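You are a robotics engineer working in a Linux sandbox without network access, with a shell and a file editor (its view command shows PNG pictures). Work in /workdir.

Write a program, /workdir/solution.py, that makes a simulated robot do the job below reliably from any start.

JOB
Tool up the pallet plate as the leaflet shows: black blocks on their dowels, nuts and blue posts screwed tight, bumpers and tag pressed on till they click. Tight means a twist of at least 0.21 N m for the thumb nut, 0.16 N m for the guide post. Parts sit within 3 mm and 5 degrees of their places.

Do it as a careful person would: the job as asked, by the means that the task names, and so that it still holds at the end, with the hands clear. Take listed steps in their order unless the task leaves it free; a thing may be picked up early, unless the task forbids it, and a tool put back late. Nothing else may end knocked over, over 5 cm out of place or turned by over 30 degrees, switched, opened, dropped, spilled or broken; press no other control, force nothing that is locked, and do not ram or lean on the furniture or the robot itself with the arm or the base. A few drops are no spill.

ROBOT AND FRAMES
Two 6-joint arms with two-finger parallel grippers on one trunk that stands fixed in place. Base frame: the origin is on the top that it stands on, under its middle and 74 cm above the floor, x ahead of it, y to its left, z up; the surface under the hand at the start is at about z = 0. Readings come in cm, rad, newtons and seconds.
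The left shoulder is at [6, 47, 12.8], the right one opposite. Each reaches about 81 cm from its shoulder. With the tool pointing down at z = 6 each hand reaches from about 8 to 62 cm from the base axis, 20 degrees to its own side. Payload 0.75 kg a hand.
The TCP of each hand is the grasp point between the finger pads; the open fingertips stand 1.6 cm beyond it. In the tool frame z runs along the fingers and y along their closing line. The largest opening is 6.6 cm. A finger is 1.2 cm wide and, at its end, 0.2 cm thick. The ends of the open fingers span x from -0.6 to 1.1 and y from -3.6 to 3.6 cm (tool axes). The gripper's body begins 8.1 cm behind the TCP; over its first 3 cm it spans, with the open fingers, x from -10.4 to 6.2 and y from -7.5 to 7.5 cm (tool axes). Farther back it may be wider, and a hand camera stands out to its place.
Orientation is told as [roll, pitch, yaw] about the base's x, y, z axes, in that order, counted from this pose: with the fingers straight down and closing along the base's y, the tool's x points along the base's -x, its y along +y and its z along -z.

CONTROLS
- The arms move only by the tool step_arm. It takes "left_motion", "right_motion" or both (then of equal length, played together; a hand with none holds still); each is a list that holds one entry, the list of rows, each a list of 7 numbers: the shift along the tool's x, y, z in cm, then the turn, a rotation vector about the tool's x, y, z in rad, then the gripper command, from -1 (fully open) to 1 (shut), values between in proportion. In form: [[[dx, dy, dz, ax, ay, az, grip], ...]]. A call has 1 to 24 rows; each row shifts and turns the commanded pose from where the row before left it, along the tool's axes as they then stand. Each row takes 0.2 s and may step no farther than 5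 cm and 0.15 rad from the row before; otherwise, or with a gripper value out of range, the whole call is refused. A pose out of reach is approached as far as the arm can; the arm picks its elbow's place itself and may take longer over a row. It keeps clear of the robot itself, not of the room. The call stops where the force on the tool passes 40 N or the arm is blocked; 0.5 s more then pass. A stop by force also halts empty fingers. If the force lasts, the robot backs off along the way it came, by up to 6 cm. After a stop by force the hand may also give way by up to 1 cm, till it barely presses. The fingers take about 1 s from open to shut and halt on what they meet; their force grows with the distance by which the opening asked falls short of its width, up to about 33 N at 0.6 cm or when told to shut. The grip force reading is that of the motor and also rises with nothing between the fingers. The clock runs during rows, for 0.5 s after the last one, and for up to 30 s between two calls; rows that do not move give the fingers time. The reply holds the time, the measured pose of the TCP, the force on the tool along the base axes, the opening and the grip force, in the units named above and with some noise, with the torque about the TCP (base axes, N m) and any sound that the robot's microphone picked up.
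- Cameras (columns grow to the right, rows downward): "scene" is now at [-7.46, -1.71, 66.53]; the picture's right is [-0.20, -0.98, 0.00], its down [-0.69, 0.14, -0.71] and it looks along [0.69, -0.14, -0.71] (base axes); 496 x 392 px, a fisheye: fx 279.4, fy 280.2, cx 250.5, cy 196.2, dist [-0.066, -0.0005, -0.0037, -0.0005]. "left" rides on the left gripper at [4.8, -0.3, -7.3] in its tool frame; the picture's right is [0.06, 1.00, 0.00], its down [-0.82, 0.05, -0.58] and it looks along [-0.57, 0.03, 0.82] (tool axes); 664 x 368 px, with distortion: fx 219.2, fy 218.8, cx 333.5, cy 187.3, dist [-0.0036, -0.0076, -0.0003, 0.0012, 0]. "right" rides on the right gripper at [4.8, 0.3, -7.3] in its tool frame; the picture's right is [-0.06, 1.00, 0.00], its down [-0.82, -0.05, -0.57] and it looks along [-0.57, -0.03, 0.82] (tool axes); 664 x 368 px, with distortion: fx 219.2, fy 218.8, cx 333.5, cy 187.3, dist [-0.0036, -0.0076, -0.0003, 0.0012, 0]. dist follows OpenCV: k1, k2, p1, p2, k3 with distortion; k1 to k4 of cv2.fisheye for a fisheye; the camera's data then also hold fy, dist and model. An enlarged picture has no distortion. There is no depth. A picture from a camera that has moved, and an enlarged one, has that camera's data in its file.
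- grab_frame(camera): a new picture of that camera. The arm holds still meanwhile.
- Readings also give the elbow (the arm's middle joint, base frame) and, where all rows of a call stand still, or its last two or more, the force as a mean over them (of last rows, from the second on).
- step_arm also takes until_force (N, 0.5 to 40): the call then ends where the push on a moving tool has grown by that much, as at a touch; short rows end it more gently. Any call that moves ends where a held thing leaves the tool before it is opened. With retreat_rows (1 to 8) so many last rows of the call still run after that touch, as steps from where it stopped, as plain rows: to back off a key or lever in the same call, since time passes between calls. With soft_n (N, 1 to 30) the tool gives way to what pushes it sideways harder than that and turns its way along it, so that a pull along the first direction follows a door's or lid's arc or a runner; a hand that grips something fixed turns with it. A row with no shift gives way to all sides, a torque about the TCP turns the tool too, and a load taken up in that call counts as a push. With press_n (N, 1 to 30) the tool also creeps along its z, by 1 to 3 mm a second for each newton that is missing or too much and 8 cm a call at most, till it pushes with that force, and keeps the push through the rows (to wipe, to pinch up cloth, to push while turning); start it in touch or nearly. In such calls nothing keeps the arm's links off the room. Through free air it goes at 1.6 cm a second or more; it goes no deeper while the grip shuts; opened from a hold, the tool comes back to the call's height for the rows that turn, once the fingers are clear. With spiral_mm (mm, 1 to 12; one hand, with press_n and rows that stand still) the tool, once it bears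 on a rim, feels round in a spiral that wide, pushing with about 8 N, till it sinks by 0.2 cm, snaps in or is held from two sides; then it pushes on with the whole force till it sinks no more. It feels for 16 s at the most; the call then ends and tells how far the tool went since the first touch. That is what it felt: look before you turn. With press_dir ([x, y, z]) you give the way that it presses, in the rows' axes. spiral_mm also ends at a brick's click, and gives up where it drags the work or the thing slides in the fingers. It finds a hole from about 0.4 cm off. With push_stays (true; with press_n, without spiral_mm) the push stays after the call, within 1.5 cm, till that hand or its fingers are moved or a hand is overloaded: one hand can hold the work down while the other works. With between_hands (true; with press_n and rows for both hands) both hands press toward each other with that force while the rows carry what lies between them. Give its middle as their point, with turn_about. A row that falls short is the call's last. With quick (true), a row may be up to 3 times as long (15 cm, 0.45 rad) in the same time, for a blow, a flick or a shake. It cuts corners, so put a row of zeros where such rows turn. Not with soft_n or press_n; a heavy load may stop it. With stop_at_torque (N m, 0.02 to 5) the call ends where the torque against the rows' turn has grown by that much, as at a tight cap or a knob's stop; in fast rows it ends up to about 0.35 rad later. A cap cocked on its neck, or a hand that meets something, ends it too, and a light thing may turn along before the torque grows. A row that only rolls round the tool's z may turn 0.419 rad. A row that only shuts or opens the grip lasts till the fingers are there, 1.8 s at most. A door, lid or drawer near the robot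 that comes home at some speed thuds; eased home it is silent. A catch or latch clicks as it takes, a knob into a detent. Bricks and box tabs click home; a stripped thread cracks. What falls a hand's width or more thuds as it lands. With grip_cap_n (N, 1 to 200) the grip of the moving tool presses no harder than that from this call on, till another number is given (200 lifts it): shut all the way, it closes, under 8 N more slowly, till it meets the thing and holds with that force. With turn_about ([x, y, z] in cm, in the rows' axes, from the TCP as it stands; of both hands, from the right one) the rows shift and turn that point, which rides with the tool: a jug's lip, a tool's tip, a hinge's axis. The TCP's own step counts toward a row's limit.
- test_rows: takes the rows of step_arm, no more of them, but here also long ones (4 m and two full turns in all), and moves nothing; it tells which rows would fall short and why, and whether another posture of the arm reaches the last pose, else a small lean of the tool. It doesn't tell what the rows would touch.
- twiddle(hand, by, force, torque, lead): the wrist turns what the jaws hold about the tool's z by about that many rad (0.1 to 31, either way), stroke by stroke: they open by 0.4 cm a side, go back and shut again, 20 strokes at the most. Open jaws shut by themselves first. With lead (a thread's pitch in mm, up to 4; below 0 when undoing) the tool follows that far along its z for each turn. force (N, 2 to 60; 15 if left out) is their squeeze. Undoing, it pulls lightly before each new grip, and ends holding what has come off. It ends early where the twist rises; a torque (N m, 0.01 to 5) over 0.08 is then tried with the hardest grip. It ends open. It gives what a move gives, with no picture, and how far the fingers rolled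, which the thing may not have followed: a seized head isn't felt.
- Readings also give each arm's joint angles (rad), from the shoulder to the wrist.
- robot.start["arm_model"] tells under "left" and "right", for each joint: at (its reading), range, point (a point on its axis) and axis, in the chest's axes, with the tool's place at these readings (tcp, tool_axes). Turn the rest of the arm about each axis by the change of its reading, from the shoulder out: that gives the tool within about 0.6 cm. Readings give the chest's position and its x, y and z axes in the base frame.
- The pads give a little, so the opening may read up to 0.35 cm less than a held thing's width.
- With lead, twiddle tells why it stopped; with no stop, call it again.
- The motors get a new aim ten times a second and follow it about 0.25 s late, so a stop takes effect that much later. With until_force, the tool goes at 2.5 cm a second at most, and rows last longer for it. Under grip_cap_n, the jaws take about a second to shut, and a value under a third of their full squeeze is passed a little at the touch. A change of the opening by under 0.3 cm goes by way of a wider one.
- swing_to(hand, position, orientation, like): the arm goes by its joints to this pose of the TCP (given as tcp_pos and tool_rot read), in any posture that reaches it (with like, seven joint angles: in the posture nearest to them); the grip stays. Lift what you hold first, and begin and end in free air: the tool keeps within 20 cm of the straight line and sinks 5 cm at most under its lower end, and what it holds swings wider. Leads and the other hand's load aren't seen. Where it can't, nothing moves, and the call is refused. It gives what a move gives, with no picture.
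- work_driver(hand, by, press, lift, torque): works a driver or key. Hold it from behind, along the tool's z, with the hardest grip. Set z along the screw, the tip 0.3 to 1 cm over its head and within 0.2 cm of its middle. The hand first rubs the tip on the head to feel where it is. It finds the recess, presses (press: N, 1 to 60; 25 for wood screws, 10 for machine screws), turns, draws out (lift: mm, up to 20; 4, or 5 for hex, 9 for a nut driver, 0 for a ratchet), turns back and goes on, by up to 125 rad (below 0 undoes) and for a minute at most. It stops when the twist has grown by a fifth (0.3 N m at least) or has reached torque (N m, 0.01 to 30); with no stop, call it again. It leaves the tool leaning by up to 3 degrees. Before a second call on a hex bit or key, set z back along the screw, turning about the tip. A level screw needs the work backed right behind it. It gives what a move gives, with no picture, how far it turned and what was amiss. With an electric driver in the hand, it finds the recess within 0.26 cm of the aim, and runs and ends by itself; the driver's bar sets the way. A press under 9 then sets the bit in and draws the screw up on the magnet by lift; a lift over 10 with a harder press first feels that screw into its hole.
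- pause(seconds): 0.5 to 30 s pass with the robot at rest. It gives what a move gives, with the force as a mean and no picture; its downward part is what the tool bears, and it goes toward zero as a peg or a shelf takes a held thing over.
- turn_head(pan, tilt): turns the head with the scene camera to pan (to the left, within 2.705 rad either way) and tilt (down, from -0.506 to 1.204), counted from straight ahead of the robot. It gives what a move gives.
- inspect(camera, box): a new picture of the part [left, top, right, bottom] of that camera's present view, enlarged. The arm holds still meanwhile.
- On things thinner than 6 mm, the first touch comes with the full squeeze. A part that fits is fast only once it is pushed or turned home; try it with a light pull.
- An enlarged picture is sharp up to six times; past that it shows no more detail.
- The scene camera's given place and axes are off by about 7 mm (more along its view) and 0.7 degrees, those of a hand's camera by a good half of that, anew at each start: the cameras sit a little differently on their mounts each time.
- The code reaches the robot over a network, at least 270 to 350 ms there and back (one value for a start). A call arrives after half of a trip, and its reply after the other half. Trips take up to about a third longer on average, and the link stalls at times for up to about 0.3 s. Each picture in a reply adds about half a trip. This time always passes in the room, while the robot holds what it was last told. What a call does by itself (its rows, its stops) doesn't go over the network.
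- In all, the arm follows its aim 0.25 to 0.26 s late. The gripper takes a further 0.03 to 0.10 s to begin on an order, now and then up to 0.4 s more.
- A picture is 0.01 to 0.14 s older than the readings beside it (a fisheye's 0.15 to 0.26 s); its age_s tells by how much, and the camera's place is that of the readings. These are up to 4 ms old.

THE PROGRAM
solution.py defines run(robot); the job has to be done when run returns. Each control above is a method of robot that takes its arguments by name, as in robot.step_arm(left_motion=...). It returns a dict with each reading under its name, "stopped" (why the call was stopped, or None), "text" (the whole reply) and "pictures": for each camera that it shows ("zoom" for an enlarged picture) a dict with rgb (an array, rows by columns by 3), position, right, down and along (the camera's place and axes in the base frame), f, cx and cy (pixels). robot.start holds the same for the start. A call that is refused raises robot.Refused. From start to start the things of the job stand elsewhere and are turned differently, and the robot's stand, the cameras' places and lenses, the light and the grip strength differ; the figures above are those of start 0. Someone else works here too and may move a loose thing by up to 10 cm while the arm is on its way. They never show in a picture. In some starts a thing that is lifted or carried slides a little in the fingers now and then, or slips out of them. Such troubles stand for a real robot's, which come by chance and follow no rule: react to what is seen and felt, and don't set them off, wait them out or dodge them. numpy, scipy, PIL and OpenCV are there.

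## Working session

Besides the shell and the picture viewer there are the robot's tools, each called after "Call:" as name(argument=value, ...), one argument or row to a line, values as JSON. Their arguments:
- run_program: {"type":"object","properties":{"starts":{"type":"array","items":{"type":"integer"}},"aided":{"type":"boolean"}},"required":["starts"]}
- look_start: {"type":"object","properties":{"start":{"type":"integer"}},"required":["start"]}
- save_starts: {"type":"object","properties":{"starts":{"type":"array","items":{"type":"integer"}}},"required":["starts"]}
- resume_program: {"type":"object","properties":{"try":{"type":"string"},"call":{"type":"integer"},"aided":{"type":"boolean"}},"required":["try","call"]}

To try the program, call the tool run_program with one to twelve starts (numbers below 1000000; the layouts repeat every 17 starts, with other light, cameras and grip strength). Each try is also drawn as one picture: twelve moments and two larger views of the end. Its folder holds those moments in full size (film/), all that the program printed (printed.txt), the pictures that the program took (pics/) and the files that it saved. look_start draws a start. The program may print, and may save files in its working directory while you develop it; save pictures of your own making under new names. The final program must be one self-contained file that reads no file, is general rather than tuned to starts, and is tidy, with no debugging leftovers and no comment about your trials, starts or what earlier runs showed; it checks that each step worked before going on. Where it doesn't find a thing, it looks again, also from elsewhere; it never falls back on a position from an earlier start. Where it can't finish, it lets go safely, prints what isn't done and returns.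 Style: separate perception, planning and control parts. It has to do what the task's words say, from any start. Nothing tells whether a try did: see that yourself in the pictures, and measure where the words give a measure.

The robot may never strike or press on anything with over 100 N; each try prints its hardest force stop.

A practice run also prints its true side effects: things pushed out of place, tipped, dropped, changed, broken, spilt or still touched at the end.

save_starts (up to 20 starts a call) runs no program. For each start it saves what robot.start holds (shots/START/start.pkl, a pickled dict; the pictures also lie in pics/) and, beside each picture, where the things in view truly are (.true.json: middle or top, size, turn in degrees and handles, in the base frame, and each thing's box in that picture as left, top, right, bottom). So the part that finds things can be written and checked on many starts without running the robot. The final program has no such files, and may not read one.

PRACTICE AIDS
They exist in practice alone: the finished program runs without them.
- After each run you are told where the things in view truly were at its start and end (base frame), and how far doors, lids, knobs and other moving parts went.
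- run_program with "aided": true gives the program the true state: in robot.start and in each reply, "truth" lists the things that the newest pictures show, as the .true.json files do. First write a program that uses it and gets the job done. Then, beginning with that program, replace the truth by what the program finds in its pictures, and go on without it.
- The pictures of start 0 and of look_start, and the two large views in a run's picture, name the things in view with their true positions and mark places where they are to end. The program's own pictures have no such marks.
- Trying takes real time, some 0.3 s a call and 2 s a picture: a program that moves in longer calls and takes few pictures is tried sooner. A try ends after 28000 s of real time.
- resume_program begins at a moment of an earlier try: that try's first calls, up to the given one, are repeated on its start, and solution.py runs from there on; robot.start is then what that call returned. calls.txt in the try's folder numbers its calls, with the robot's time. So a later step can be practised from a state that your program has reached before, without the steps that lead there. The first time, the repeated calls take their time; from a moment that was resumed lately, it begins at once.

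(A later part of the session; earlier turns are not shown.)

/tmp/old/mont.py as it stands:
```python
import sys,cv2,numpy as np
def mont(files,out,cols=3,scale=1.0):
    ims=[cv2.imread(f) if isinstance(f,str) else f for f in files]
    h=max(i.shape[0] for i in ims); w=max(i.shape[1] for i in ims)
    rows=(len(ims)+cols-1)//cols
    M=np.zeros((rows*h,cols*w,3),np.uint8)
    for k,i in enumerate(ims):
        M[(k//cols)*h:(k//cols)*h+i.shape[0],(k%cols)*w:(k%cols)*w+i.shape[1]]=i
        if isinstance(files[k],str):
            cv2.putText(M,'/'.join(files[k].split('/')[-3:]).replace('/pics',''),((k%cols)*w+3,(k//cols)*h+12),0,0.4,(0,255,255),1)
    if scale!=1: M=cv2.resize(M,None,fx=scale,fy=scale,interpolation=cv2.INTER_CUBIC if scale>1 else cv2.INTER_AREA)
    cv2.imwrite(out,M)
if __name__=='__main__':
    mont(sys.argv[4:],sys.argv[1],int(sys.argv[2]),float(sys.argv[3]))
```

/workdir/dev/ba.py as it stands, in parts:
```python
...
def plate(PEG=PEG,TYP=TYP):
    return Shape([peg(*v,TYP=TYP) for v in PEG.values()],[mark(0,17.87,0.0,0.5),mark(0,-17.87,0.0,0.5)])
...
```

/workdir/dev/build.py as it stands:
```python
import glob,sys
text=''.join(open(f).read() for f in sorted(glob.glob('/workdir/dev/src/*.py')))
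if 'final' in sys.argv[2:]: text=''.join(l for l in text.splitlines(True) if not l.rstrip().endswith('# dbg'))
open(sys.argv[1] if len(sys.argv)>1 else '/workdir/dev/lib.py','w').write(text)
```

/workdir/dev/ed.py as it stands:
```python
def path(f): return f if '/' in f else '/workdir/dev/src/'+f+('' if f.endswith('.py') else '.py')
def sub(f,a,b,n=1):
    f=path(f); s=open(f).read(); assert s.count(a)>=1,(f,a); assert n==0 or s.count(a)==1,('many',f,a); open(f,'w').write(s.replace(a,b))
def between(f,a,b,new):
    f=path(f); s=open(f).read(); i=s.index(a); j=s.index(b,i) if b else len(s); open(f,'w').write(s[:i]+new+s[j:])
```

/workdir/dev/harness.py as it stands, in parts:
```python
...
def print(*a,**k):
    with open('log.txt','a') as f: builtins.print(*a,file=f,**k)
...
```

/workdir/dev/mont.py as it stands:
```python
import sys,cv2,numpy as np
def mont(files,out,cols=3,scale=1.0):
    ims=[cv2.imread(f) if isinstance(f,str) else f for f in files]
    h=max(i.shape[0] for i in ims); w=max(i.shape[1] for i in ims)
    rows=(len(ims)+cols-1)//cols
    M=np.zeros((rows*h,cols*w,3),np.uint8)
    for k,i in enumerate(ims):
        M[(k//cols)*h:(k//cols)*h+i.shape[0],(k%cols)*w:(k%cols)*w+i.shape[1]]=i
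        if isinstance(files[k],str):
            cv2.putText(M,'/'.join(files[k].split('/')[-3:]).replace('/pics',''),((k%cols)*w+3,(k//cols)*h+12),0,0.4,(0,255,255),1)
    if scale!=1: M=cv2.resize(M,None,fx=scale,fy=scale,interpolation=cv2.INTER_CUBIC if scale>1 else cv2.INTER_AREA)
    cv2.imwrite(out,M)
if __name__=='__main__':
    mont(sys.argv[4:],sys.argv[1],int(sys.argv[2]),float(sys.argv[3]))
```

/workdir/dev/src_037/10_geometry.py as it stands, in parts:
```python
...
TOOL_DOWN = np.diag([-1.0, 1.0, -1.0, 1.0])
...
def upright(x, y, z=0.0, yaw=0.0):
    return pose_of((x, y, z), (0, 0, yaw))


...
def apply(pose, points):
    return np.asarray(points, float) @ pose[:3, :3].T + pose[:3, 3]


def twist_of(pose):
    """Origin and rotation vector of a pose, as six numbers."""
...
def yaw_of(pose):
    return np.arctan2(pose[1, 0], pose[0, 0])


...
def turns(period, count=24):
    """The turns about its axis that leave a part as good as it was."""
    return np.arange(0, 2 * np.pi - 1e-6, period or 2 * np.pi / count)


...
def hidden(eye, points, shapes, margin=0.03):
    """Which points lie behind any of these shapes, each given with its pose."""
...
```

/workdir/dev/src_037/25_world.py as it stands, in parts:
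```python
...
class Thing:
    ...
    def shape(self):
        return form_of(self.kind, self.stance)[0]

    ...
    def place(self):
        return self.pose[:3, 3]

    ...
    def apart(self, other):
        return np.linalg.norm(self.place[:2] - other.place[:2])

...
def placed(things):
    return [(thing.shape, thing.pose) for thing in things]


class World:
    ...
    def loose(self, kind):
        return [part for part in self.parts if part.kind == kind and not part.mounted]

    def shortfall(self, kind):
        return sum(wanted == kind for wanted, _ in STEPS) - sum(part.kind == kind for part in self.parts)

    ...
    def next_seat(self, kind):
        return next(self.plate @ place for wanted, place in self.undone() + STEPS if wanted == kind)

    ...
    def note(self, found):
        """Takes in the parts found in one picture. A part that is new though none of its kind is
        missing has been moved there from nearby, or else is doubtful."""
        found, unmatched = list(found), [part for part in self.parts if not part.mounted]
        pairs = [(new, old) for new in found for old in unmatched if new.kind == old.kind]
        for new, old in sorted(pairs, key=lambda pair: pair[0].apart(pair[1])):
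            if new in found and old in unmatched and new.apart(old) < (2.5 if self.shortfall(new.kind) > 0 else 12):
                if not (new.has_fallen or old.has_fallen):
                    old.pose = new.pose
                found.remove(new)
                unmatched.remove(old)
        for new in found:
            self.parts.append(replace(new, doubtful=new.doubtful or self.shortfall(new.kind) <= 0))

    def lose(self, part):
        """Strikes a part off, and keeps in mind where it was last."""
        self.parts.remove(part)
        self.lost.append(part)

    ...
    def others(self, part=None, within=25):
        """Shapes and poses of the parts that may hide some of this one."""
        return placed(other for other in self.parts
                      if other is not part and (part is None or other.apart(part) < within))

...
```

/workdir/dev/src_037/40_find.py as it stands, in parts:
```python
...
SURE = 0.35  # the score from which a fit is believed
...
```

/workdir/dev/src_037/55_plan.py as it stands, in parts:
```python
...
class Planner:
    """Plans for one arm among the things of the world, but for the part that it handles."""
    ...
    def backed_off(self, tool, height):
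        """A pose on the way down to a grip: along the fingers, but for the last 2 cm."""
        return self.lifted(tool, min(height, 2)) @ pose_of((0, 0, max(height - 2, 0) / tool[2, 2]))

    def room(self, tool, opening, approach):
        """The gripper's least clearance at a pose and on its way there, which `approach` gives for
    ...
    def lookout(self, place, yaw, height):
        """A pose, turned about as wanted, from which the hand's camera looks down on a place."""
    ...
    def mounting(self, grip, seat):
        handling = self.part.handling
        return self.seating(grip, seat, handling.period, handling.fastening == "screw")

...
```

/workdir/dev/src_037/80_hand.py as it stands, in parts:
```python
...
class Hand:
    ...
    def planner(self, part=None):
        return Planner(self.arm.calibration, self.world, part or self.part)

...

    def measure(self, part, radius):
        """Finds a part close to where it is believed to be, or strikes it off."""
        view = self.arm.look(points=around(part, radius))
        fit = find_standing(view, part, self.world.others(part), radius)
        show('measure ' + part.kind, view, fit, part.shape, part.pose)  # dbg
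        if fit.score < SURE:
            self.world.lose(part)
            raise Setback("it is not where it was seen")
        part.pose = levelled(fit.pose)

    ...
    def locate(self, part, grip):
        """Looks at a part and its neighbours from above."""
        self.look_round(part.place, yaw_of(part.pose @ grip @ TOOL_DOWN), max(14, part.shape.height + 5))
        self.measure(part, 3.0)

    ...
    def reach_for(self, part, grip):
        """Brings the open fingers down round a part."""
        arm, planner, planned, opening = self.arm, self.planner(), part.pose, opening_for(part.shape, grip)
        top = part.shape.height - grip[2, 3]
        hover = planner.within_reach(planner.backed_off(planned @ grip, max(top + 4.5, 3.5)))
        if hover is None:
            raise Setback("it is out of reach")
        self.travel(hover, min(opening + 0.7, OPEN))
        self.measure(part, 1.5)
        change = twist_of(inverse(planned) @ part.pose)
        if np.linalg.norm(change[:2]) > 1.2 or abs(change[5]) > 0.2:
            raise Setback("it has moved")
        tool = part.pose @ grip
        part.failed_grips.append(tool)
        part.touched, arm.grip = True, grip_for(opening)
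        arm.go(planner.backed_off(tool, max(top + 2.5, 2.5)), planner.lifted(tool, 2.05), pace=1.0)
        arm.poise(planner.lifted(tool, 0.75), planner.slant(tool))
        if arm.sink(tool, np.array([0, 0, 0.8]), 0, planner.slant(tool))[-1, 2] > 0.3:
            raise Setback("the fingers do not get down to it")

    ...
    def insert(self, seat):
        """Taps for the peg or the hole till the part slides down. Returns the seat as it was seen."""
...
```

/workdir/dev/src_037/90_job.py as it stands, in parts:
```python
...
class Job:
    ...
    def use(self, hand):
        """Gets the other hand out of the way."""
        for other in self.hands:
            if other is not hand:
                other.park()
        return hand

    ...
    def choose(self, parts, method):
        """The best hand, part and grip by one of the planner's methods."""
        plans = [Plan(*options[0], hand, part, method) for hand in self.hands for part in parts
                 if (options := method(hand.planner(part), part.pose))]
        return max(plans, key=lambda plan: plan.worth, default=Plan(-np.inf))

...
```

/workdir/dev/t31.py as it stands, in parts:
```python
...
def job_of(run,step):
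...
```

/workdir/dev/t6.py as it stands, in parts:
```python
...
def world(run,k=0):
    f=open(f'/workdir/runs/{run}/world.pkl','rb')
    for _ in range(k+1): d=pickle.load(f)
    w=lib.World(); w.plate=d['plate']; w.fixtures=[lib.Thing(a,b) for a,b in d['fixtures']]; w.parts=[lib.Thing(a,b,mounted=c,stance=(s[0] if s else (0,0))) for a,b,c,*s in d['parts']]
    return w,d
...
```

```bash
cd /workdir; tail -100 runs/037_start127/calls.txt | tr '\n' ';' | cut -c1-3000; ls runs/037_start127/pics | grep zoom | grep -v json | tail -48 | tr '\n' ' '
```

```text
259 417.6 s inspect;260 419.8 s step_arm;261 420.8 s swing_to;262 422.5 s step_arm;263 423.9 s step_arm;264 425.0 s step_arm;265 426.1 s step_arm;266 427.2 s step_arm;267 428.3 s step_arm;268 429.4 s step_arm;269 430.5 s step_arm;270 431.6 s step_arm;271 431.9 s inspect;272 433.6 s step_arm;273 434.7 s swing_to;274 436.2 s step_arm;275 438.3 s step_arm;276 439.9 s step_arm;277 441.3 s swing_to;278 443.0 s step_arm;279 444.1 s step_arm;280 445.2 s step_arm;281 446.2 s step_arm;282 447.7 s step_arm;283 448.8 s swing_to;284 450.7 s step_arm;285 452.5 s step_arm;286 459.9 s step_arm;287 463.0 s step_arm;288 463.4 s inspect;289 464.0 s inspect;290 470.2 s step_arm;291 471.9 s step_arm;292 473.2 s turn_head;293 473.6 s inspect;294 481.4 s step_arm;295 483.1 s step_arm;296 483.4 s inspect;297 484.1 s inspect;298 490.1 s step_arm;299 491.8 s step_arm;300 493.2 s turn_head;301 493.6 s inspect;302 501.4 s step_arm;303 503.1 s step_arm;304 503.5 s inspect;305 504.1 s inspect;306 509.6 s step_arm;307 510.0 s inspect;308 510.7 s inspect;309 516.7 s step_arm;310 518.4 s step_arm;311 519.7 s turn_head;312 520.1 s inspect;313 528.3 s step_arm;314 530.0 s step_arm;315 530.4 s inspect;316 531.0 s inspect;317 537.2 s step_arm;318 538.9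 s step_arm;319 540.3 s turn_head;320 540.7 s inspect;321 548.7 s step_arm;322 550.4 s step_arm;323 550.7 s inspect;324 551.3 s inspect;325 557.4 s step_arm;326 559.0 s step_arm;327 560.4 s turn_head;328 560.8 s inspect;329 568.7 s step_arm;330 570.3 s step_arm;331 570.7 s inspect;332 571.4 s inspect;333 577.4 s step_arm;334 579.1 s step_arm;335 580.5 s turn_head;336 580.8 s inspect;337 588.8 s step_arm;338 590.6 s step_arm;339 590.9 s inspect;340 591.6 s inspect;341 597.5 s step_arm;342 599.2 s step_arm;343 600.5 s turn_head;344 600.9 s inspect;345 609.1 s step_arm;346 610.8 s step_arm;347 611.1 s inspect;348 611.8 s inspect;349 617.7 s step_arm;350 619.4 s step_arm;351 620.7 s turn_head;352 621.1 s inspect;353 629.0 s step_arm;354 630.7 s step_arm;355 631.1 s inspect;356 631.9 s inspect;357 637.9 s step_arm;358 639.6 s step_arm;
208_zoom.png 212_zoom.png 221_zoom.png 225_zoom.png 240_zoom.png 241_zoom.png 244_zoom.png 254_zoom.png 256_zoom.png 258_zoom.png 259_zoom.png 271_zoom.png 279_zoom.png 280_zoom.png 283_zoom.png 294_zoom.png 296_zoom.png 298_zoom.png 299_zoom.png 312_zoom.png 330_zoom.png 331_zoom.png 335_zoom.png 339_zoom.png 340_zoom.png 344_zoom.png 347_zoom.png 348_zoom.png 351_zoom.png 352_zoom.png 356_zoom.png 359_zoom.png 360_zoom.png 365_zoom.png 368_zoom.png 369_zoom.png 373_zoom.png 377_zoom.png 378_zoom.png 382_zoom.png 385_zoom.png 386_zoom.png 391_zoom.png 394_zoom.png 395_zoom.png 399_zoom.png 402_zoom.png 404_zoom.png 
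```

```bash
cd /workdir && grep -n "def lookout" -A32 dev/src/55_plan.py; grep -n "def hidden" -A16 dev/src/*.py | cut -d- -f3- ; cat dev/src/42_survey.py | sed -n 95,158p; grep -n "def find_standing" -B12 -A14 dev/src/40_find.py | cut -d- -f2-
```

```text
206:    def lookout(self, place, yaw, height):
207-        """A pose, turned about as wanted, from which the hand's camera looks down on a place."""
208-        options = []
209-        choices = itertools.product(wrap(turns(0, 12)), np.linspace(-0.75, 0.75, 11), (0, -5, 5))
210-        for cost, turn, lean, side in sorted((abs(t) + 3 * abs(l) + 0.3 * abs(s), t, l, s) for t, l, s in choices):
211-            if options and -cost < best_of(options)[0]:
212-                break
213-            tool = tool_at(*place[:2], height, yaw + turn) @ pose_of((2.5, side, 0))
214-            tool = leaning(tool, place, self.outward(place), lean)
215-            climb = self.free_height(tool, OPEN)
216-            tool = raised(tool, climb)
217-            room = min(gap(self.walls, tool, gripper_boxes(OPEN)), self.MARGIN)
218-            if climb < 12 and room > 0 and self.posture(tool) is not None:
219-                options.append((2 * (room - self.MARGIN) - cost - 0.15 * climb, tool))
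220-        if not options:
221-            raise Setback("there is no place to look from")
222-        return best_of(options)[1]
223-
224-    def rated(self, pose, grips):
225-        """Of some grips, each with how awkward it is, those that can be had on the part at this pose:
226-        each with its worth, the best first."""
227-        part, shape, options = self.part, self.part.shape, []
228-        ground = apply(pose, shape.hull)[:, 2].min()
229-        for awkwardness, grip in grips:
230-            tool, opening = pose @ grip, opening_for(shape, grip)
231-            foot_gap = self.foot_gap(tool)
232-            barred = any(unlikeness(tool, other) < 0.13 for other in part.barred_grips)
233-            too_deep = apply(tool, finger_corners(opening))[:, 2].min() < ground - 0.25
234-            if barred or too_deep or foot_gap < -0.8 or breadth(shape, grip) > OPEN - 1.2:
235-                continue
236-            room = min(self.room(tool, opening, self.backed_off), 0.6 * foot_gap + 0.3)
237-            posture = self.posture(tool) if room > self.TIGHTEST else None
238-            if posture is None or self.posture(self.backed_off(tool, 3.5)) is None:
dev/src/10_geometry.py:296:def hidden(eye, points, shapes, margin=0.03):
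    """Which points lie behind any of these shapes, each given with its pose."""
    covered = np.zeros(len(points), bool)
    for shape, pose in shapes:
        back = inverse(pose)
        covered |= shape.hides(apply(back, eye), apply(back, points), margin)
    return covered


def overlaps(shape, pose, shapes):
    """Whether a shape's middle lies inside one of these shapes, each given with its pose."""
    return any(other.distance(apply(inverse(place) @ pose, [shape.middle]))[0] < 0 for other, place in shapes)


def mark(x, y, z, radius, core=(0, 0)):
    """A flat outline on a level face."""
    return Solid([(radius, z - 1e-3), (radius, z)], core, (x, y))
            print('      ?', form.kind, form.stance, pixel, round(cover, 2), round(fit.score, 2), fit.count, fit.pose[:3, 3].round(1))  # dbg
            if convincing(fit, form, cover):
                seen = fit.pose if tilt_of(fit.pose) > 0.04 else upright(*fit.pose[:2, 3], pose[2, 3], yaw_of(fit.pose))
                options.append((merit(fit) * cover, replace(form, pose=seen)))
    return options


def shows_whole(view, part):
    return view.sees(view.project(apply(part.pose, part.shape.hull * (1.15, 1.15, 1))), 1).mean() > 0.95


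def bench_pixels(view, world):
    """A grid of the pixels that show the bench well enough, their places, and their sizes in cm."""
    pixels = np.moveaxis(np.mgrid[3:view.size[0] - 3:3, 3:view.size[1] - 3:3], 0, -1).reshape(-1, 2)
    points = view.on_level(pixels, 0.9)
    scale = np.linalg.norm(points - view.eye, axis=1) / view.focal
    on_bench = view.sees(pixels) & world.on_bench(points) & (scale < 0.17)
    return pixels[on_bench], points[on_bench], scale[on_bench]


def screens(world, kinds, fallen):
    """The things that may be mistaken for loose parts of these kinds, or have none of them on top."""
    things = [thing for thing in world.fixtures if thing.kind not in SLABS or (kinds == STEEL and not fallen)]
    things += [part for part in world.parts if part.mounted and (part.kind in kinds or not fallen)]
    return placed(things) + [(PLATE, world.plate)] * (kinds == STEEL)


def find_parts(view, world):
    """The loose parts that a picture shows on the bench."""
    pixels, points, scale = bench_pixels(view, world)
    mounted, found = [part for part in world.parts if part.mounted], []
    for kinds, evidence in tints(view, pixels) if len(pixels) > 200 else ():
        forms = [form for kind in kinds for form in world.forms(kind)]
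        depths = cv2.distanceTransform(np.uint8(evidence > 0), cv2.DIST_L2, 3)[pixels[:, 1], pixels[:, 0]] * scale
        seeds = np.flatnonzero(depths > 0.4)
        seeds = seeds[np.argsort(-depths[seeds])]
        known = screens(world, kinds, any(form.doubtful for form in forms)) + placed(found)
        seeds = seeds[~hidden(view.eye, points[seeds], known, 0.6)]
        for _ in range(20 if kinds == STEEL else 8):
            if not len(seeds):
                break
            spent = np.linalg.norm(points[seeds] - points[seeds[0]], axis=1) < 2 + depths[seeds[0]]
            options = identify(view, world, forms, evidence, pixels[seeds[0]], mounted + found)
            if option := best_of((worth, part) for worth, part in options if world.credible(part)):
                found.append(option[1])
                spent |= hidden(view.eye, points[seeds], placed(found[-1:]), 0.6)
            seeds = seeds[~spent]
    return [part for part in found if shows_whole(view, part)]


def refresh(view, world):
    """Brings the world up to date with a picture from close by."""
    amiss = bool(world.missing())
    for part in world.parts:
        middle, others = apply(part.pose, part.shape.middle), world.others(part)
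        if (not part.mounted and np.linalg.norm(middle - view.eye) < 0.12 * view.focal and shows_whole(view, part)
                and not hidden(view.eye, middle[None], others)[0]):
            fit = find_standing(view, part, others, 1.5)
            print('     track', part.kind, round(fit.score, 2), (fit.pose - part.pose)[:2, 3].round(1))  # dbg
            if fit.score > 0.4:
                part.pose = raised(levelled(fit.pose), part.pose[2, 3] - fit.pose[2, 3])
            amiss |= fit.score <= 0.4
    if amiss:
        world.note(find_parts(view, world))
def fit_standing(view, part, pose, others, reach):
    """A part on a level; one that has fallen may also lean on something."""
    turn = 0.08 if part.handling.period else 1e-4
    fit = fit_shape([view], part.shape, pose, np.r_[0.5, 0.5, 0.15, 0.004, 0.004, turn], others=others, reach=reach)
    if part.doubtful:
        pivot = pose @ pose_of(part.shape.middle)
        leaning = fit_shape([view], part.shape, pose, np.r_[0.5, 0.5, 0.6, 0.1, 0.1, turn], pivot, others, 1.5 * reach)
        if leaning.score > fit.score + 0.1:
            return leaning
    return fit


69:def find_standing(view, part, others, radius):
    """A part within `radius` cm of where it is believed to be."""
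    period = part.handling.period
    steps = np.arange(-(radius // 1.5), radius // 1.5 + 1) * 1.5
    poses = [shifted(part.pose, (x, y, 0)) @ upright(0, 0, 0, turn) for x in steps for y in steps
             for turn in ([-0.08, 0, 0.08] if period else [0])]
    fits = [fit_standing(view, part, pose, others, view.focal / 60)
            for _, pose in candidates(view, part.shape, poses, 1.0, 4)]
    for fit in fits:
        if overlaps(part.shape, fit.pose, others):
            fit.score = 0.0
    best = max(fits, key=lambda fit: merit(fit) * (1 - 0.05 * np.linalg.norm(fit.pose[:3, 3] - part.place)))
    if part.kind in BARS:
        both_ways = (fit_standing(view, part, pose, others, 3) for pose in (best.pose, best.pose @ HALF_TURN))
        best = max(both_ways, key=lambda fit: fit.score)
```

```bash
cd /workdir && P=runs/037_start127/pics; python3 dev/mont.py view/m.png 3 0.7 $P/339_zoom.png $P/340_zoom.png $P/344_zoom.png $P/347_zoom.png $P/348_zoom.png $P/351_zoom.png $P/352_zoom.png $P/402_zoom.png $P/404_zoom.png
```

```text
(no output)
```

View /workdir/view/m.png

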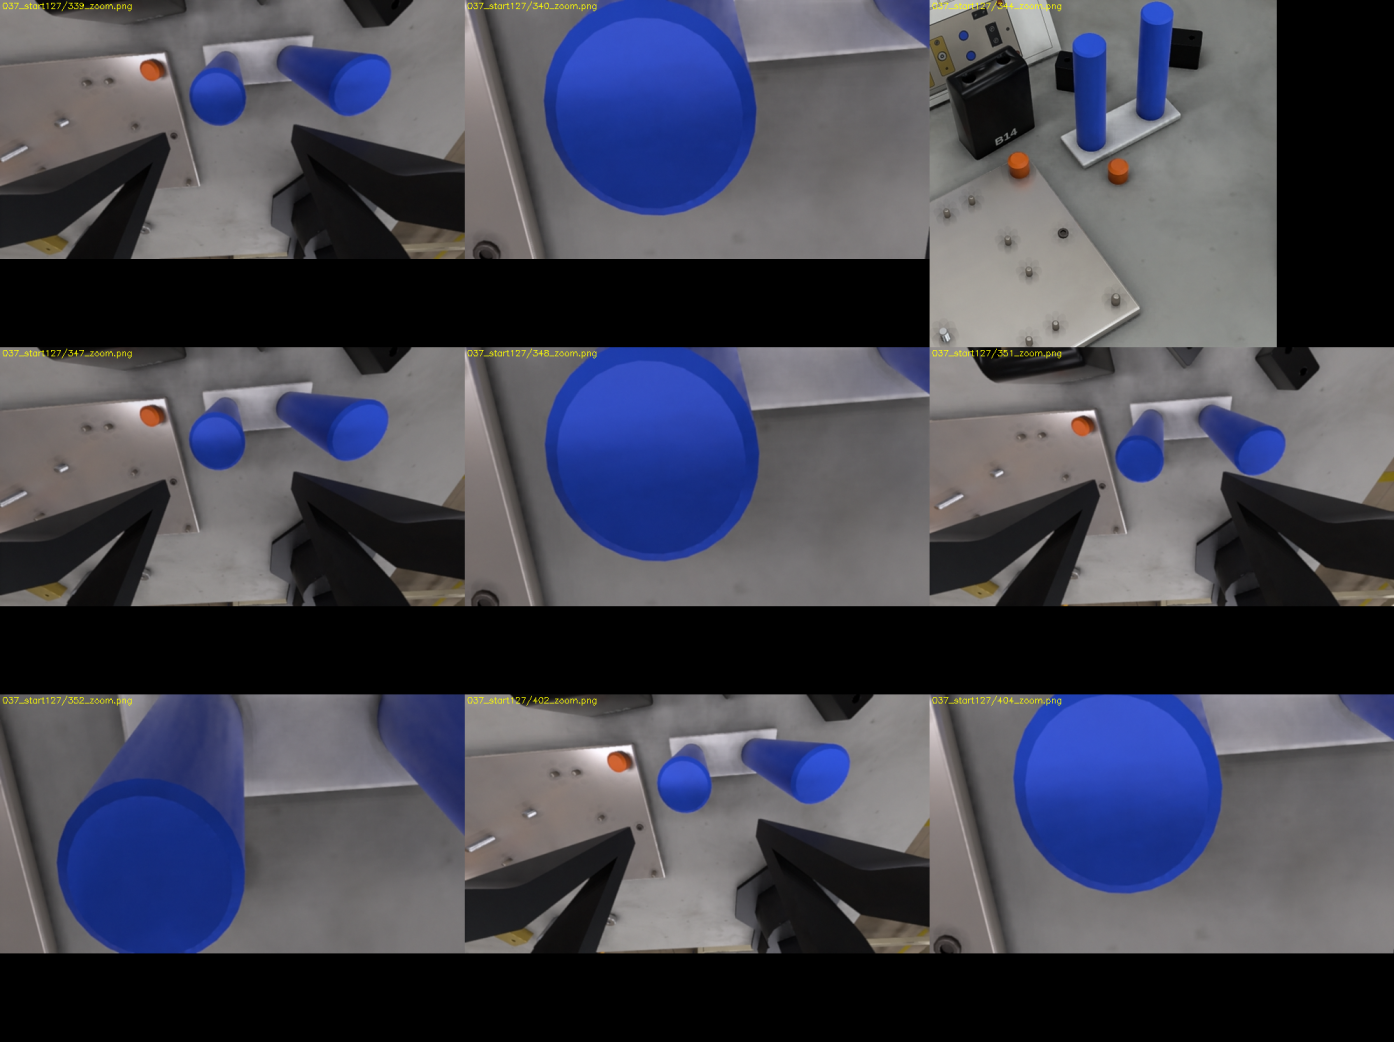

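```bash
cd /workdir && sed -n 1,206p dev/src/55_plan.py; sed -n 322,372p dev/src/55_plan.py; grep -n "lookout" dev/src/*.py; sed -n 66,114p dev/src/25_world.py
```

```text
# ======================================================================================
# Planning: grips and ways that keep clear of everything
# ======================================================================================

# Boxes in the tool's frame, as (x, y, z) from and to. A finger's y counts from its pad.
FINGER_BOXES = np.array([[(-0.4, 0, 0.6), (1.1, 0.6, 1.6)], [(-0.7, 0, -0.5), (1.3, 1.05, 0.6)],
                         [(-1.2, 0, -2.0), (1.7, 1.7, -0.5)], [(-1.7, 0, -3.5), (2.1, 2.4, -2.0)],
                         [(-2.5, 0, -8.1), (2.9, 2.7, -3.5)]])
BODY_BOXES = np.array([[(-3.6, -7.5, -14), (3.6, 7.5, -8.1)], [(-10.4, -3.2, -16), (0, 3.2, -8.1)],
                       [(3, -1.5, -14), (6.3, 1.5, -7.2)], [(3.3, -1.5, -7.2), (5.7, 1.5, -5.9)],
                       [(-4.5, -4.5, -28), (4.5, 4.5, -8.1)]])
BODY_BOUND = np.array([[(-10.4, -7.5, -16), (6.3, 7.5, -8.1)]])
PAD_MIDDLE = np.array([0.37, 0, 1.0])


def grip_for(opening):
    return float(np.clip(1 - 2 * opening / OPEN, -1, 1))


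def gripper_boxes(opening):
    left = FINGER_BOXES + (0, opening / 2, 0)
    return np.concatenate([left, np.sort(left * (1, -1, 1), axis=1), BODY_BOXES])


def corners_of(boxes):
    return np.vstack([boxes[:, pick, range(3)] for pick in itertools.product((0, 1), repeat=3)])


def finger_corners(opening):
    return corners_of(gripper_boxes(opening)[:-len(BODY_BOXES)])


def gap(points, pose, boxes):
    """How near the points come to boxes that have this pose; below zero where they enter one."""
    local = apply(inverse(pose), points)
    local = local[np.all((local > boxes[:, 0].min(axis=0) - 4) & (local < boxes[:, 1].max(axis=0) + 4), axis=1)]
    outside = np.maximum(boxes[:, 0] - local[:, None], local[:, None] - boxes[:, 1])
    distances = np.linalg.norm(np.maximum(outside, 0), axis=2) + np.minimum(outside.max(axis=2), 0)
    return distances.min(initial=4.0)


def grip_of(handling, hold, yaw, lean=0.0, along=0.0):
    """The tool's pose in the frame of a part that it holds: turned, leaning about its closing line,
    and moved along the part's side."""
    about_pads = pose_of((along - handling.aside, 0, 0.8)) @ pose_of(turn=(0, lean, 0)) @ pose_of((0, 0, -0.8))
    return upright(0, 0, hold + 0.25 * abs(lean), yaw) @ TOOL_DOWN @ about_pads


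def unlikeness(tool, other):
    return np.linalg.norm(twist_of(inverse(tool) @ other) * (0.3, 0.3, 0.3, 1, 1, 1))


def breadth(shape, grip):
    """A part's width between the fingers."""
    return np.ptp(shape.hull @ grip[:3, 1])


def opening_for(shape, grip):
    """The opening of the fingers as they come down round a part."""
    return min(breadth(shape, grip) + 1.3 + 0.05 * shape.height, OPEN)


def bench_gap(tool):
    """How far the gripper's body keeps from the bench."""
    return apply(tool, corners_of(BODY_BOXES))[:, 2].min() + 0.4


def leaning(tool, pivot, out, lean):
    """The tool's pose, tipped about a point so that its fingers point more along a level direction."""
    return pose_of(pivot, (out[1] * lean, -out[0] * lean, 0)) @ shifted(tool, -pivot)


def outlook(tool, points):
    """About what share of these points the hand's camera sees past the fingers, the near ones counting most."""
    x, y, _ = apply(inverse(tool), points).T
    weights = 1 / (1 + (x * x + y * y) / 100)
    return weights @ ((x < 6.5) & (x > 0.5 - 0.35 * np.abs(y)) & (np.abs(y) < 16)) / weights.sum()


class Planner:
    """Plans for one arm among the things of the world, but for the part that it handles."""

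    MARGIN = 2.0
    TIGHTEST, AMPLE = -0.2, 0.9
    ELBOW_ROOM = 8.0

    def __init__(self, calibration, world, part=None):
        self.calibration, self.chain, self.world, self.part = calibration, calibration.chain, world, part
        things = [thing for thing in world.parts + world.fixtures if thing is not part]
        self.walls = cloud_of(thing for thing in things if thing.kind in WALLS)
        self.obstacles = cloud_of(thing for thing in things if thing.kind not in WALLS)
        self.everything = np.vstack([self.walls, self.obstacles])

    def outward(self, place):
        return unit(place[:2] - self.chain.shoulder[:2])

    def bearing(self, place):
        x, y = self.outward(place)
        return np.arctan2(y, x)

    def posture(self, tool, slack=0.0):
        """The joint angles that reach a pose well inside their ranges, with elbow and wrist bent and
        the elbow off the fence; or None. `slack` is the angle by which these bounds may be passed."""
        chain, bearing = self.chain, self.bearing(tool[:3, 3])
        roll = wrap(yaw_of(tool @ TOOL_DOWN) - bearing)
        joints = self.calibration.joints(tool, np.array([bearing, 0.3, 1.5, 0, 1.3, -roll]) * chain.handedness)
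        if joints is None or np.minimum(joints - chain.range[:, 0], chain.range[:, 1] - joints).min() < 0.1 - slack:
            return None
        elbow = apply(inverse(self.world.fixture("fence").pose) @ self.calibration.foot, chain.frames(joints)[1][2])
        bent = min(joints[2], joints[4]) > chain.STRAIGHTEST - slack
        return joints if bent and -elbow[1] > self.ELBOW_ROOM - 14 * slack else None

    def within_reach(self, tool):
        """The pose, with the hand leaning as far as it takes to reach it; or None."""
        place = tool[:3, 3]
        way = np.sign(np.linalg.norm(place[:2] - self.chain.shoulder[:2]) - 35)
        for lean in np.arange(0, 0.8, 0.04):
            pose = leaning(tool, place, self.outward(place), way * lean)
            if self.posture(pose) is not None:
                return pose
        return None

    def foot_gap(self, tool):
        """How far the fingers keep from the space about the arm's foot, which widens upward. The
        robot keeps them out of it as if they were open."""
        x, y, z = apply(inverse(self.calibration.foot) @ tool, finger_corners(OPEN)).T
        radii = np.hypot(x - self.chain.shoulder[0], y - self.chain.shoulder[1])
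        return np.maximum(radii - 10.2 - 0.3 * np.clip(z, 0, 3), z - 8).min()

    def slant(self, tool):
        """How far a tool goes sideways for each cm that it rises from a grip: near the arm's foot
        outward, across its closing line."""
        across = unit(cross(tool[:3, 1], UP))
        near = np.linalg.norm(tool[:2, 3] - self.chain.shoulder[:2]) < 14.5
        return 0.45 * near * (across[:2] @ self.outward(tool[:3, 3])) * across

    def lifted(self, tool, height):
        return raised(shifted(tool, min(height, 2.5) * self.slant(tool)), height)

    def backed_off(self, tool, height):
        """A pose on the way down to a grip: along the fingers, but for the last 2 cm."""
        return self.lifted(tool, min(height, 2)) @ pose_of((0, 0, max(height - 2, 0) / tool[2, 2]))

    def room(self, tool, opening, approach):
        """The gripper's least clearance at a pose and on its way there, which `approach` gives for
        each height; a little more where the whole outline of its body is clear too."""
        near = self.everything[np.linalg.norm(self.everything[:, :2] - tool[:2, 3], axis=1) < 26]
        boxes, least = gripper_boxes(opening), min(bench_gap(tool), 2.0)
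        for height in (0, 2, 4, 6):
            least = min(least, gap(near, approach(tool, height), boxes))
            if least < -0.5:
                break
        return least + 0.15 * np.clip(gap(near, tool, BODY_BOUND), -2, 1) * (least > 0.5)

    def free_height(self, tool, opening, load=None):
        """How far a tool has to be raised to pass safely with its load, a shape and its pose."""
        near = self.obstacles[np.linalg.norm(self.obstacles[:, :2] - tool[:2, 3], axis=1) < 26]
        boxes = gripper_boxes(opening)
        for height in range(30):
            pose = raised(tool, height)
            clear = (apply(pose, corners_of(boxes))[:, 2].min() > 1.5 and gap(near, pose, boxes) > self.MARGIN
                     and self.foot_gap(pose) > 1)
            if clear and load is not None:
                shape, grasp = load
                bounds = np.array([[shape.hull.min(axis=0), shape.hull.max(axis=0)]])
                clear = (gap(near, pose @ grasp, bounds) > self.MARGIN - 0.5
                         and apply(pose @ grasp, shape.hull)[:, 2].min() > 1.5)
            if clear:
                break
        return height

    def lifted_way(self, postures, opening, load):
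        """Tool poses from posture to posture, lifted over what lies between."""
        poses = []
        for start, goal in zip(postures, postures[1:]):
            first, last = (self.calibration.tool(joints)[:3, 3] for joints in (start, goal))
            count = int(max(np.linalg.norm((last - first)[:2]) / 1.8, np.abs(goal - start).max() / 0.12)) + 2
            for joints, level in zip(np.linspace(start, goal, count), np.linspace(first[2], last[2], count)):
                pose = self.calibration.tool(joints)
                poses.append(raised(pose, level - pose[2, 3]))
        levels = np.array([pose[2, 3] + self.free_height(pose, opening, load) for pose in poses])
        apart = np.abs(np.arange(len(poses)) - np.arange(len(poses))[:, None])
        levels = np.max(levels - 1.2 * np.maximum(apart - 1, 0), axis=1)
        poses = [raised(pose, level - pose[2, 3]) for pose, level in zip(poses, levels)]
        return [pose if (near := self.within_reach(pose)) is None else near for pose in poses]

    def way(self, start, goal, opening, load=None):
        """The way between two postures. Where the direct one grazes a wall or has to climb high,
        the wrist rolls first, or last, or out in the open."""
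        ends, boxes = [self.calibration.tool(joints) for joints in (start, goal)], gripper_boxes(opening)
        wanted = min(self.MARGIN, *(gap(self.walls, end, boxes) for end in ends)) - 0.3
        out_in_the_open = self.posture(self.facing(upright(24, self.chain.shoulder[1] / 2, 14)))
        routes = []
        for stops in ([], [(goal, start)], [(start, goal)], [(out_in_the_open, start), (out_in_the_open, goal)]):
            postures = [start, *(np.append(arm[:5], wrist[5]) for arm, wrist in stops), goal]
            poses = self.lifted_way(postures, opening, load)
            lack = max(wanted - min(gap(self.walls, pose, boxes) for pose in poses), 0)
            climb = max(max(pose[2, 3] for pose in poses) - max(20, *(end[2, 3] for end in ends)), 0)
            routes.append((-30 * lack - climb - 0.1 * len(poses), poses))
            if lack + climb < 1e-3:
                break
        return best_of(routes)[1] + ends[1:]

    def lookout(self, place, yaw, height):

    def stands(self, seat, grasp, opening, sights):
        """Poses beside a seat, the best first, from which the camera sees these points past the held part."""
        shape, mount = self.part.shape, self.calibration.mount[:3, 3]
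        over = raised(seat, self.part.handling.entry + 2.2) @ inverse(grasp)
        level_axes, options = upright(0, 0, 0, yaw_of(over @ TOOL_DOWN))[:3, :3], []
        for step in itertools.product((-2, 0, 2, 3.5, 5), (0, -4, 4, -6, 6), [0]):
            stand = shifted(over, level_axes @ step)
            climb = self.free_height(stand, opening, (shape, grasp))
            if (stand := self.within_reach(raised(stand, climb))) is not None:
                x, _, z = (apply(inverse(stand), sights) - mount).T
                screens = self.world.others(self.part, 99) + [(shape, stand @ grasp)]
                covered = hidden(apply(stand, mount), sights + (0, 0, 0.5), screens, 0.3)
                shown = (x > -0.38 * z) & (x < 0.02 * z) & ~covered
                options.append((10 * shown.mean() - 0.3 * np.linalg.norm(step) - 0.5 * climb, stand))
        return [stand for _, stand in ranked(options)] or [over]

    def facing(self, pose):
        """A tool just over a pose, with its wrist in the middle of its range."""
        return tool_at(*pose[:2, 3], pose[2, 3] + 3, self.bearing(pose[:3, 3]))

    def free_spots(self, near):
        """Poses where the part may be set down: roomy ones near a place first. Only a part whose
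        turn has come may stand on the plate."""
        shape, spots = self.part.shape, []
        due = self.world.undone()[0][0] == self.part.kind
        ample = 5 + 0.6 * shape.height
        for spot in self.world.spots(2, near):
            points = self.everything[np.linalg.norm(self.everything[:, :2] - spot[:2], axis=1) < shape.radius + ample]
            for yaw in turns(0, 12)[:6] if self.part.handling.period else [0]:
                outline = apply(inverse(self.world.plate) @ upright(*spot[:2], 0, yaw), shape.hull)[:, :2]
                pose = upright(*spot[:2], PLATE_TOP * (due and np.all(np.abs(outline) < (9.5, 18.5))), yaw)
                above = apply(inverse(pose), points[points[:, 2] > pose[2, 3] + 0.3])
                clearance = shape.distance(above * (1, 1, 0) + shape.middle).min(initial=ample)
                if clearance > 2.2:
                    spots.append((3 * clearance - np.linalg.norm(spot[:2] - near), pose))
        return [pose for _, pose in ranked(spots)]


def paced(poses, pace):
    """Poses along a way, one to a row: at most `pace` cm apart, and gentler at both ends."""
    steps = [twist_of(inverse(first) @ second) for first, second in zip(poses, poses[1:])]
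    marks = np.cumsum([0] + [max(np.linalg.norm(step[:3]) / pace, np.linalg.norm(step[3:]) / 0.125, 1e-6)
                             for step in steps])
    rows = int(marks[-1] + 0.9) + 2
    speeds = np.minimum(np.minimum(np.arange(rows) + 1, rows - np.arange(rows)) / 3, 1)
    reached = np.interp(np.cumsum(speeds) / speeds.sum() * marks[-1], marks, np.arange(len(marks)))
    legs = np.minimum(reached.astype(int), len(steps) - 1)
    return [poses[leg] @ from_twist(steps[leg] * (where - leg)) for leg, where in zip(legs, reached)]


dev/src/55_plan.py:206:    def lookout(self, place, yaw, height):
dev/src/80_hand.py:72:        self.travel(self.planner().lookout(place, yaw, height), OPEN)
dev/src/80_hand.py:90:        self.travel(self.planner().lookout(place, yaw, max(13, SHAPES[part.kind].height + 4)), OPEN)
dev/src/80_hand.py:432:            self.travel(self.planner().lookout(seat[:3, 3], yaw_of(arm.wanted @ TOOL_DOWN) + 1, arm.wanted[2, 3] + 2))

@dataclass(eq=False)
class Thing:
    kind: str
    pose: np.ndarray = None
    stance: tuple = UPRIGHT
    doubtful: bool = False  # it may have fallen, and has not been examined since
    touched: bool = False
    mounted: bool = False
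    failed_grips: list = field(default_factory=list)
    barred_grips: list = field(default_factory=list)

    @property
    def shape(self):
        return form_of(self.kind, self.stance)[0]

    @property
    def handling(self):
        return form_of(self.kind, self.stance)[1]

    @property
    def place(self):
        return self.pose[:3, 3]

    @property
    def has_fallen(self):
        return self.stance != UPRIGHT or tilt_of(self.pose) > 0.04

    @property
    def was_real(self):
        return self.touched or not self.doubtful

    def apart(self, other):
        return np.linalg.norm(self.place[:2] - other.place[:2])

    def righted(self, grip):
        """The stance that a fallen part gets when the side toward which a grip leans is turned up,
        and the frame of that stance in the present one."""
        spins, tips = self.stance
        stance = (spins, tips - 1) if tips > 1 else UPRIGHT
        turn = min(turns(self.handling.period), key=lambda turn: grip[:2, 2] @ (np.cos(turn), np.sin(turn)))
        return stance, upright(0, 0, 0, turn) @ self.shape.inner @ inverse(form_of(self.kind, stance)[0].inner)


def fallen_forms(kind):
    """A part of this kind in each stance that it may have after a fall."""
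    return [Thing(kind, stance=stance, doubtful=True) for stance in [UPRIGHT] + FALLS.get(kind, [])]
```

```bash
cd /workdir && P=runs/037_start126/pics; L=$(ls $P | grep zoom.png | sort -n | tail -4 | sed "s#^#$P/#"); python3 dev/mont.py view/m2.png 4 0.8 $L; sed -n 55,125p runs/037_start128/calls.txt | tr '\n' ';'
```

```text
55 77.2 s step_arm;56 77.5 s inspect;57 78.0 s inspect;58 79.8 s test_rows;59 82.0 s step_arm;60 82.3 s inspect;61 84.2 s step_arm;62 85.2 s swing_to;63 86.9 s step_arm;64 87.9 s step_arm;65 89.0 s step_arm;66 90.0 s step_arm;67 91.2 s step_arm;68 93.0 s step_arm;69 93.3 s inspect;70 98.8 s step_arm;71 99.1 s inspect;72 100.2 s step_arm;73 100.6 s inspect;74 101.0 s inspect;75 103.0 s step_arm;76 104.1 s swing_to;77 105.7 s step_arm;78 106.7 s step_arm;79 107.7 s step_arm;80 108.7 s step_arm;81 109.8 s step_arm;82 110.8 s step_arm;83 111.8 s step_arm;84 112.2 s inspect;85 113.7 s step_arm;86 114.8 s swing_to;87 116.2 s step_arm;88 118.1 s step_arm;89 119.6 s step_arm;90 121.1 s swing_to;91 122.8 s step_arm;92 123.8 s step_arm;93 124.8 s step_arm;94 125.9 s step_arm;95 126.9 s step_arm;96 127.9 s step_arm;97 128.9 s step_arm;98 130.3 s step_arm;99 131.4 s swing_to;100 133.2 s step_arm;101 134.2 s swing_to;102 135.8 s step_arm;103 136.9 s step_arm;104 138.0 s step_arm;105 139.0 s step_arm;106 140.0 s step_arm;107 141.0 s step_arm;108 142.5 s step_arm;109 143.6 s swing_to;110 145.4 s step_arm;111 147.7 s step_arm;112 147.9 s inspect;113 155.3 s step_arm;114 157.1 s step_arm;115 159.7 s step_arm;116 160.0 s inspect;117 160.5 s inspect;118 161.1 s test_rows;119 163.0 s step_arm;120 163.3 s inspect;121 165.4 s step_arm;122 166.5 s swing_to;123 168.1 s step_arm;124 169.1 s step_arm;125 170.1 s step_arm;
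```

View /workdir/view/m2.png

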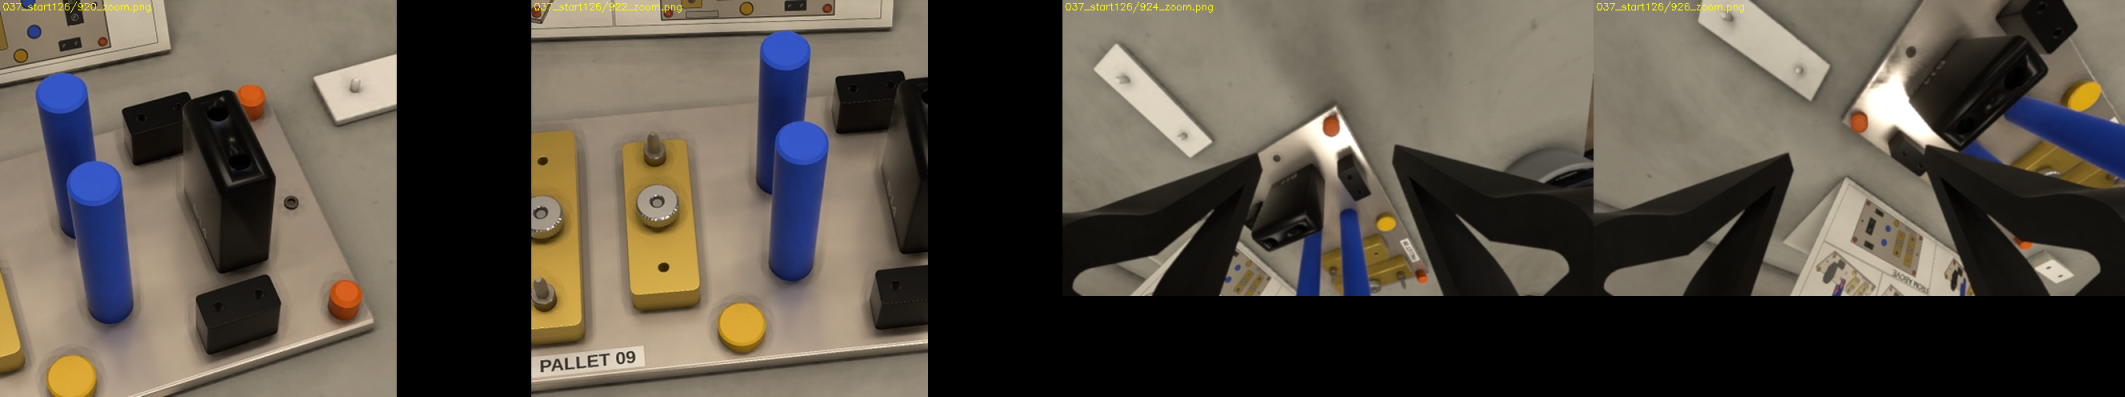

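```bash
cd /workdir && python3 - <<'EOF'
import sys; sys.path.insert(0,'dev')
from ed import *
sub('55_plan','''        """A pose, turned about as wanted, from which the hand's camera looks down on a place."""
        options = []
''','''        """A pose, turned about as wanted, from which the hand's camera looks down on a place, past the parts by it."""
        options, mount = [], self.calibration.mount[:3, 3]
        sights = place + list(itertools.product((-1.5, 0, 1.5), (-1.5, 0, 1.5), [1]))
        beside = placed(part for part in self.world.parts if 1.5 < np.linalg.norm((part.place - place)[:2]) < 20)
''')
sub('55_plan','''                options.append((2 * (room - self.MARGIN) - cost - 0.15 * climb, tool))
''','''                covered = hidden(apply(tool, mount), sights, beside, 0.3).mean()
                options.append((2 * (room - self.MARGIN) - cost - 0.15 * climb - 6 * covered, tool))
''')
sub('80_hand','''    def measure(self, part, radius):
        """Finds a part close to where it is believed to be, or strikes it off."""
''','''    def measure(self, part, grip, radius):
        """Finds a part close to where it is believed to be. Otherwise it is struck off, and the grip has failed."""
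''')
sub('80_hand','''        if fit.score < SURE:
            self.world.lose(part)
''','''        if fit.score < SURE:
            part.failed_grips.append(part.pose @ grip)
            self.world.lose(part)
''')
sub('80_hand','self.measure(part, 3.0)','self.measure(part, grip, 3.0)')
sub('80_hand','self.measure(part, 1.5)','self.measure(part, grip, 1.5)')
sub('25_world','''            self.parts.append(replace(new, doubtful=new.doubtful or self.shortfall(new.kind) <= 0))
''','''            former = next((old for old in self.lost[::-1] if old.kind == new.kind and new.apart(old) < 2), new)
            self.parts.append(replace(new, doubtful=new.doubtful or self.shortfall(new.kind) <= 0,
                                      failed_grips=list(former.failed_grips), barred_grips=list(former.barred_grips)))
''')
sub('25_world','''        missing has been moved there from nearby, or else is doubtful."""''','''        missing has been moved there from nearby, or else is doubtful. One that turns up where it was
        lost keeps the record of the grips that were of no use."""''')
EOF
python3 dev/build.py
cat > dev/t38.py <<'EOF'
from t31 import *
job=job_of('034_start110',4); w=job.world
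part=w.loose('bumper')[0]; seat=w.next_seat('bumper'); off=w.plate[:2,3]-(24.55,-5)
d=lambda p: None if p.grip is None else (p.hand.arm.hand,round(float(p.worth),2),twist_of(p.part.pose@p.grip@TOOL_DOWN)[3:].round(1))
for dx,dy in ((0,0),(0.4,0),(-0.4,0),(0,0.5),(0,-0.5),(0,-3.5),(1,-3.5)):
    part.pose=upright(27.8+off[0]+dx,-30.5+off[1]+dy)
    o=job.choose([part],partial(Planner.onward_grips,seat=seat)); r=job.choose([part],Planner.any_grips)
    print(dx,dy,d(o),d(r))
    for p in (o,r):
        if p.grip is None: continue
        pl=p.hand.planner(); t=time.process_time()
        T=pl.lookout(part.place,yaw_of(part.pose@p.grip@TOOL_DOWN),14); m=pl.calibration.mount[:3,3]; hull=apply(part.pose,part.shape.hull)
        H=pl.backed_off(part.pose@p.grip,4.5)
        print('     look',twist_of(T@TOOL_DOWN).round(1),'hidden',hidden(apply(T,m),hull,w.others(part)).mean().round(2),'at hover',hidden(apply(H,m),hull,w.others(part)).mean().round(2),round(time.process_time()-t,2))
for step in (1,2,3,4):
    job=job_of('030_start10',step); w=job.world; seat=w.next_seat('bumper')
    o=job.choose(w.loose('bumper'),partial(Planner.onward_grips,seat=seat)); pl=o.hand.planner(o.part); m=pl.mounting(o.grip,seat)
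    print(step,seat[:2,3],d(o),'ease',round(m[0],2),[round(float(pl.room(seat@upright(0,0,0,t)@o.grip,3,raised)),1) for t in turns(0)])
EOF
python3 dev/t38.py
cat > solution.py <<'EOF'
import re
def run(robot):
    def say(n,r): print(n,r.get('t'),r.get('left_tcp_pos'),r.get('left_contact_force'),r.get('left_width'),r.get('stopped'),re.findall(r'heard.*',r['text']))
    say('start',robot.start)
    r=robot.inspect(camera='left',box=[240,90,420,190]); say('inspect',r)
    say('rest',robot.step_arm(left_motion=[[[0,0,0,0,0,0,1]]]))
    for k in range(7): say('pull',robot.step_arm(left_motion=[[[0,0,-0.35,0,0,0,1],[0,0,0,0,0,0,1]]]))
EOF
```

```text
0 0 ('right', 0.55, array([-0.9,  0. ,  3. ])) ('right', 0.72, array([-0.7,  0. ,  3.1]))
     look [ 26.8 -33.5  14.   -0.4  -0.3   3.1] hidden 0.0 at hover 0.0 0.03
     look [ 26.8 -33.5  14.   -0.4  -0.3   3.1] hidden 0.0 at hover 0.0 0.03
0.4 0 ('right', 0.2, array([-0.9,  0. ,  3. ])) ('right', 0.33, array([-0.7,  0. ,  3.1]))
     look [ 27.1 -33.5  15.   -0.4  -0.3   3.1] hidden 0.0 at hover 0.0 0.05
     look [ 27.1 -33.5  15.   -0.4  -0.3   3.1] hidden 0.0 at hover 0.0 0.05
-0.4 0 ('right', 0.92, array([-0.9,  0. ,  3. ])) ('right', 1.11, array([-0.7,  0. ,  3.1]))
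     look [ 26.4 -33.5  14.   -0.4  -0.3   3.1] hidden 0.0 at hover 0.0 0.03
     look [ 26.4 -33.5  14.   -0.4  -0.3   3.1] hidden 0.0 at hover 0.0 0.03
0 0.5 ('right', 0.56, array([-0.9,  0. ,  3. ])) ('right', 0.72, array([-0.7,  0. ,  3.1]))
     look [ 26.8 -33.   14.   -0.4  -0.3   3.1] hidden 0.0 at hover 0.0 0.03
     look [ 26.8 -33.   14.   -0.4  -0.3   3.1] hidden 0.0 at hover 0.0 0.03
0 -0.5 ('right', 0.55, array([-0.9,  0. ,  3. ])) ('right', 0.71, array([-0.7,  0. ,  3.1]))
     look [ 26.7 -33.9  14.   -0.4  -0.3   3.1] hidden 0.0 at hover 0.0 0.03
     look [ 26.7 -33.9  14.   -0.4  -0.3   3.1] hidden 0.0 at hover 0.0 0.03
0 -3.5 ('right', 0.39, array([-0.5,  0. ,  3.1])) ('right', 0.66, array([-0.5,  0. ,  3.1]))
     look [ 30.2 -34.5  19.    0.    0.    3.1] hidden 0.0 at hover 0.0 0.02
     look [ 30.2 -34.5  19.    0.    0.    3.1] hidden 0.0 at hover 0.0 0.02
1 -3.5 ('right', -0.25, array([-1.2,  0. ,  2.9])) ('right', -0.25, array([-1.2,  0. ,  2.9]))
     look [ 31.2 -34.5  19.    0.    0.    3.1] hidden 0.0 at hover 0.0 0.02
     look [ 31.2 -34.5  19.    0.    0.    3.1] hidden 0.0 at hover 0.0 0.02Traceback (most recent call last):
  File "/workdir/dev/t38.py", line 17, in <module>
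    o=job.choose(w.loose('bumper'),partial(Planner.onward_grips,seat=seat)); pl=o.hand.planner(o.part); m=pl.mounting(o.grip,seat)
                                                                                ^^^^^^^^^^^^^^
AttributeError: 'NoneType' object has no attribute 'planner'
```

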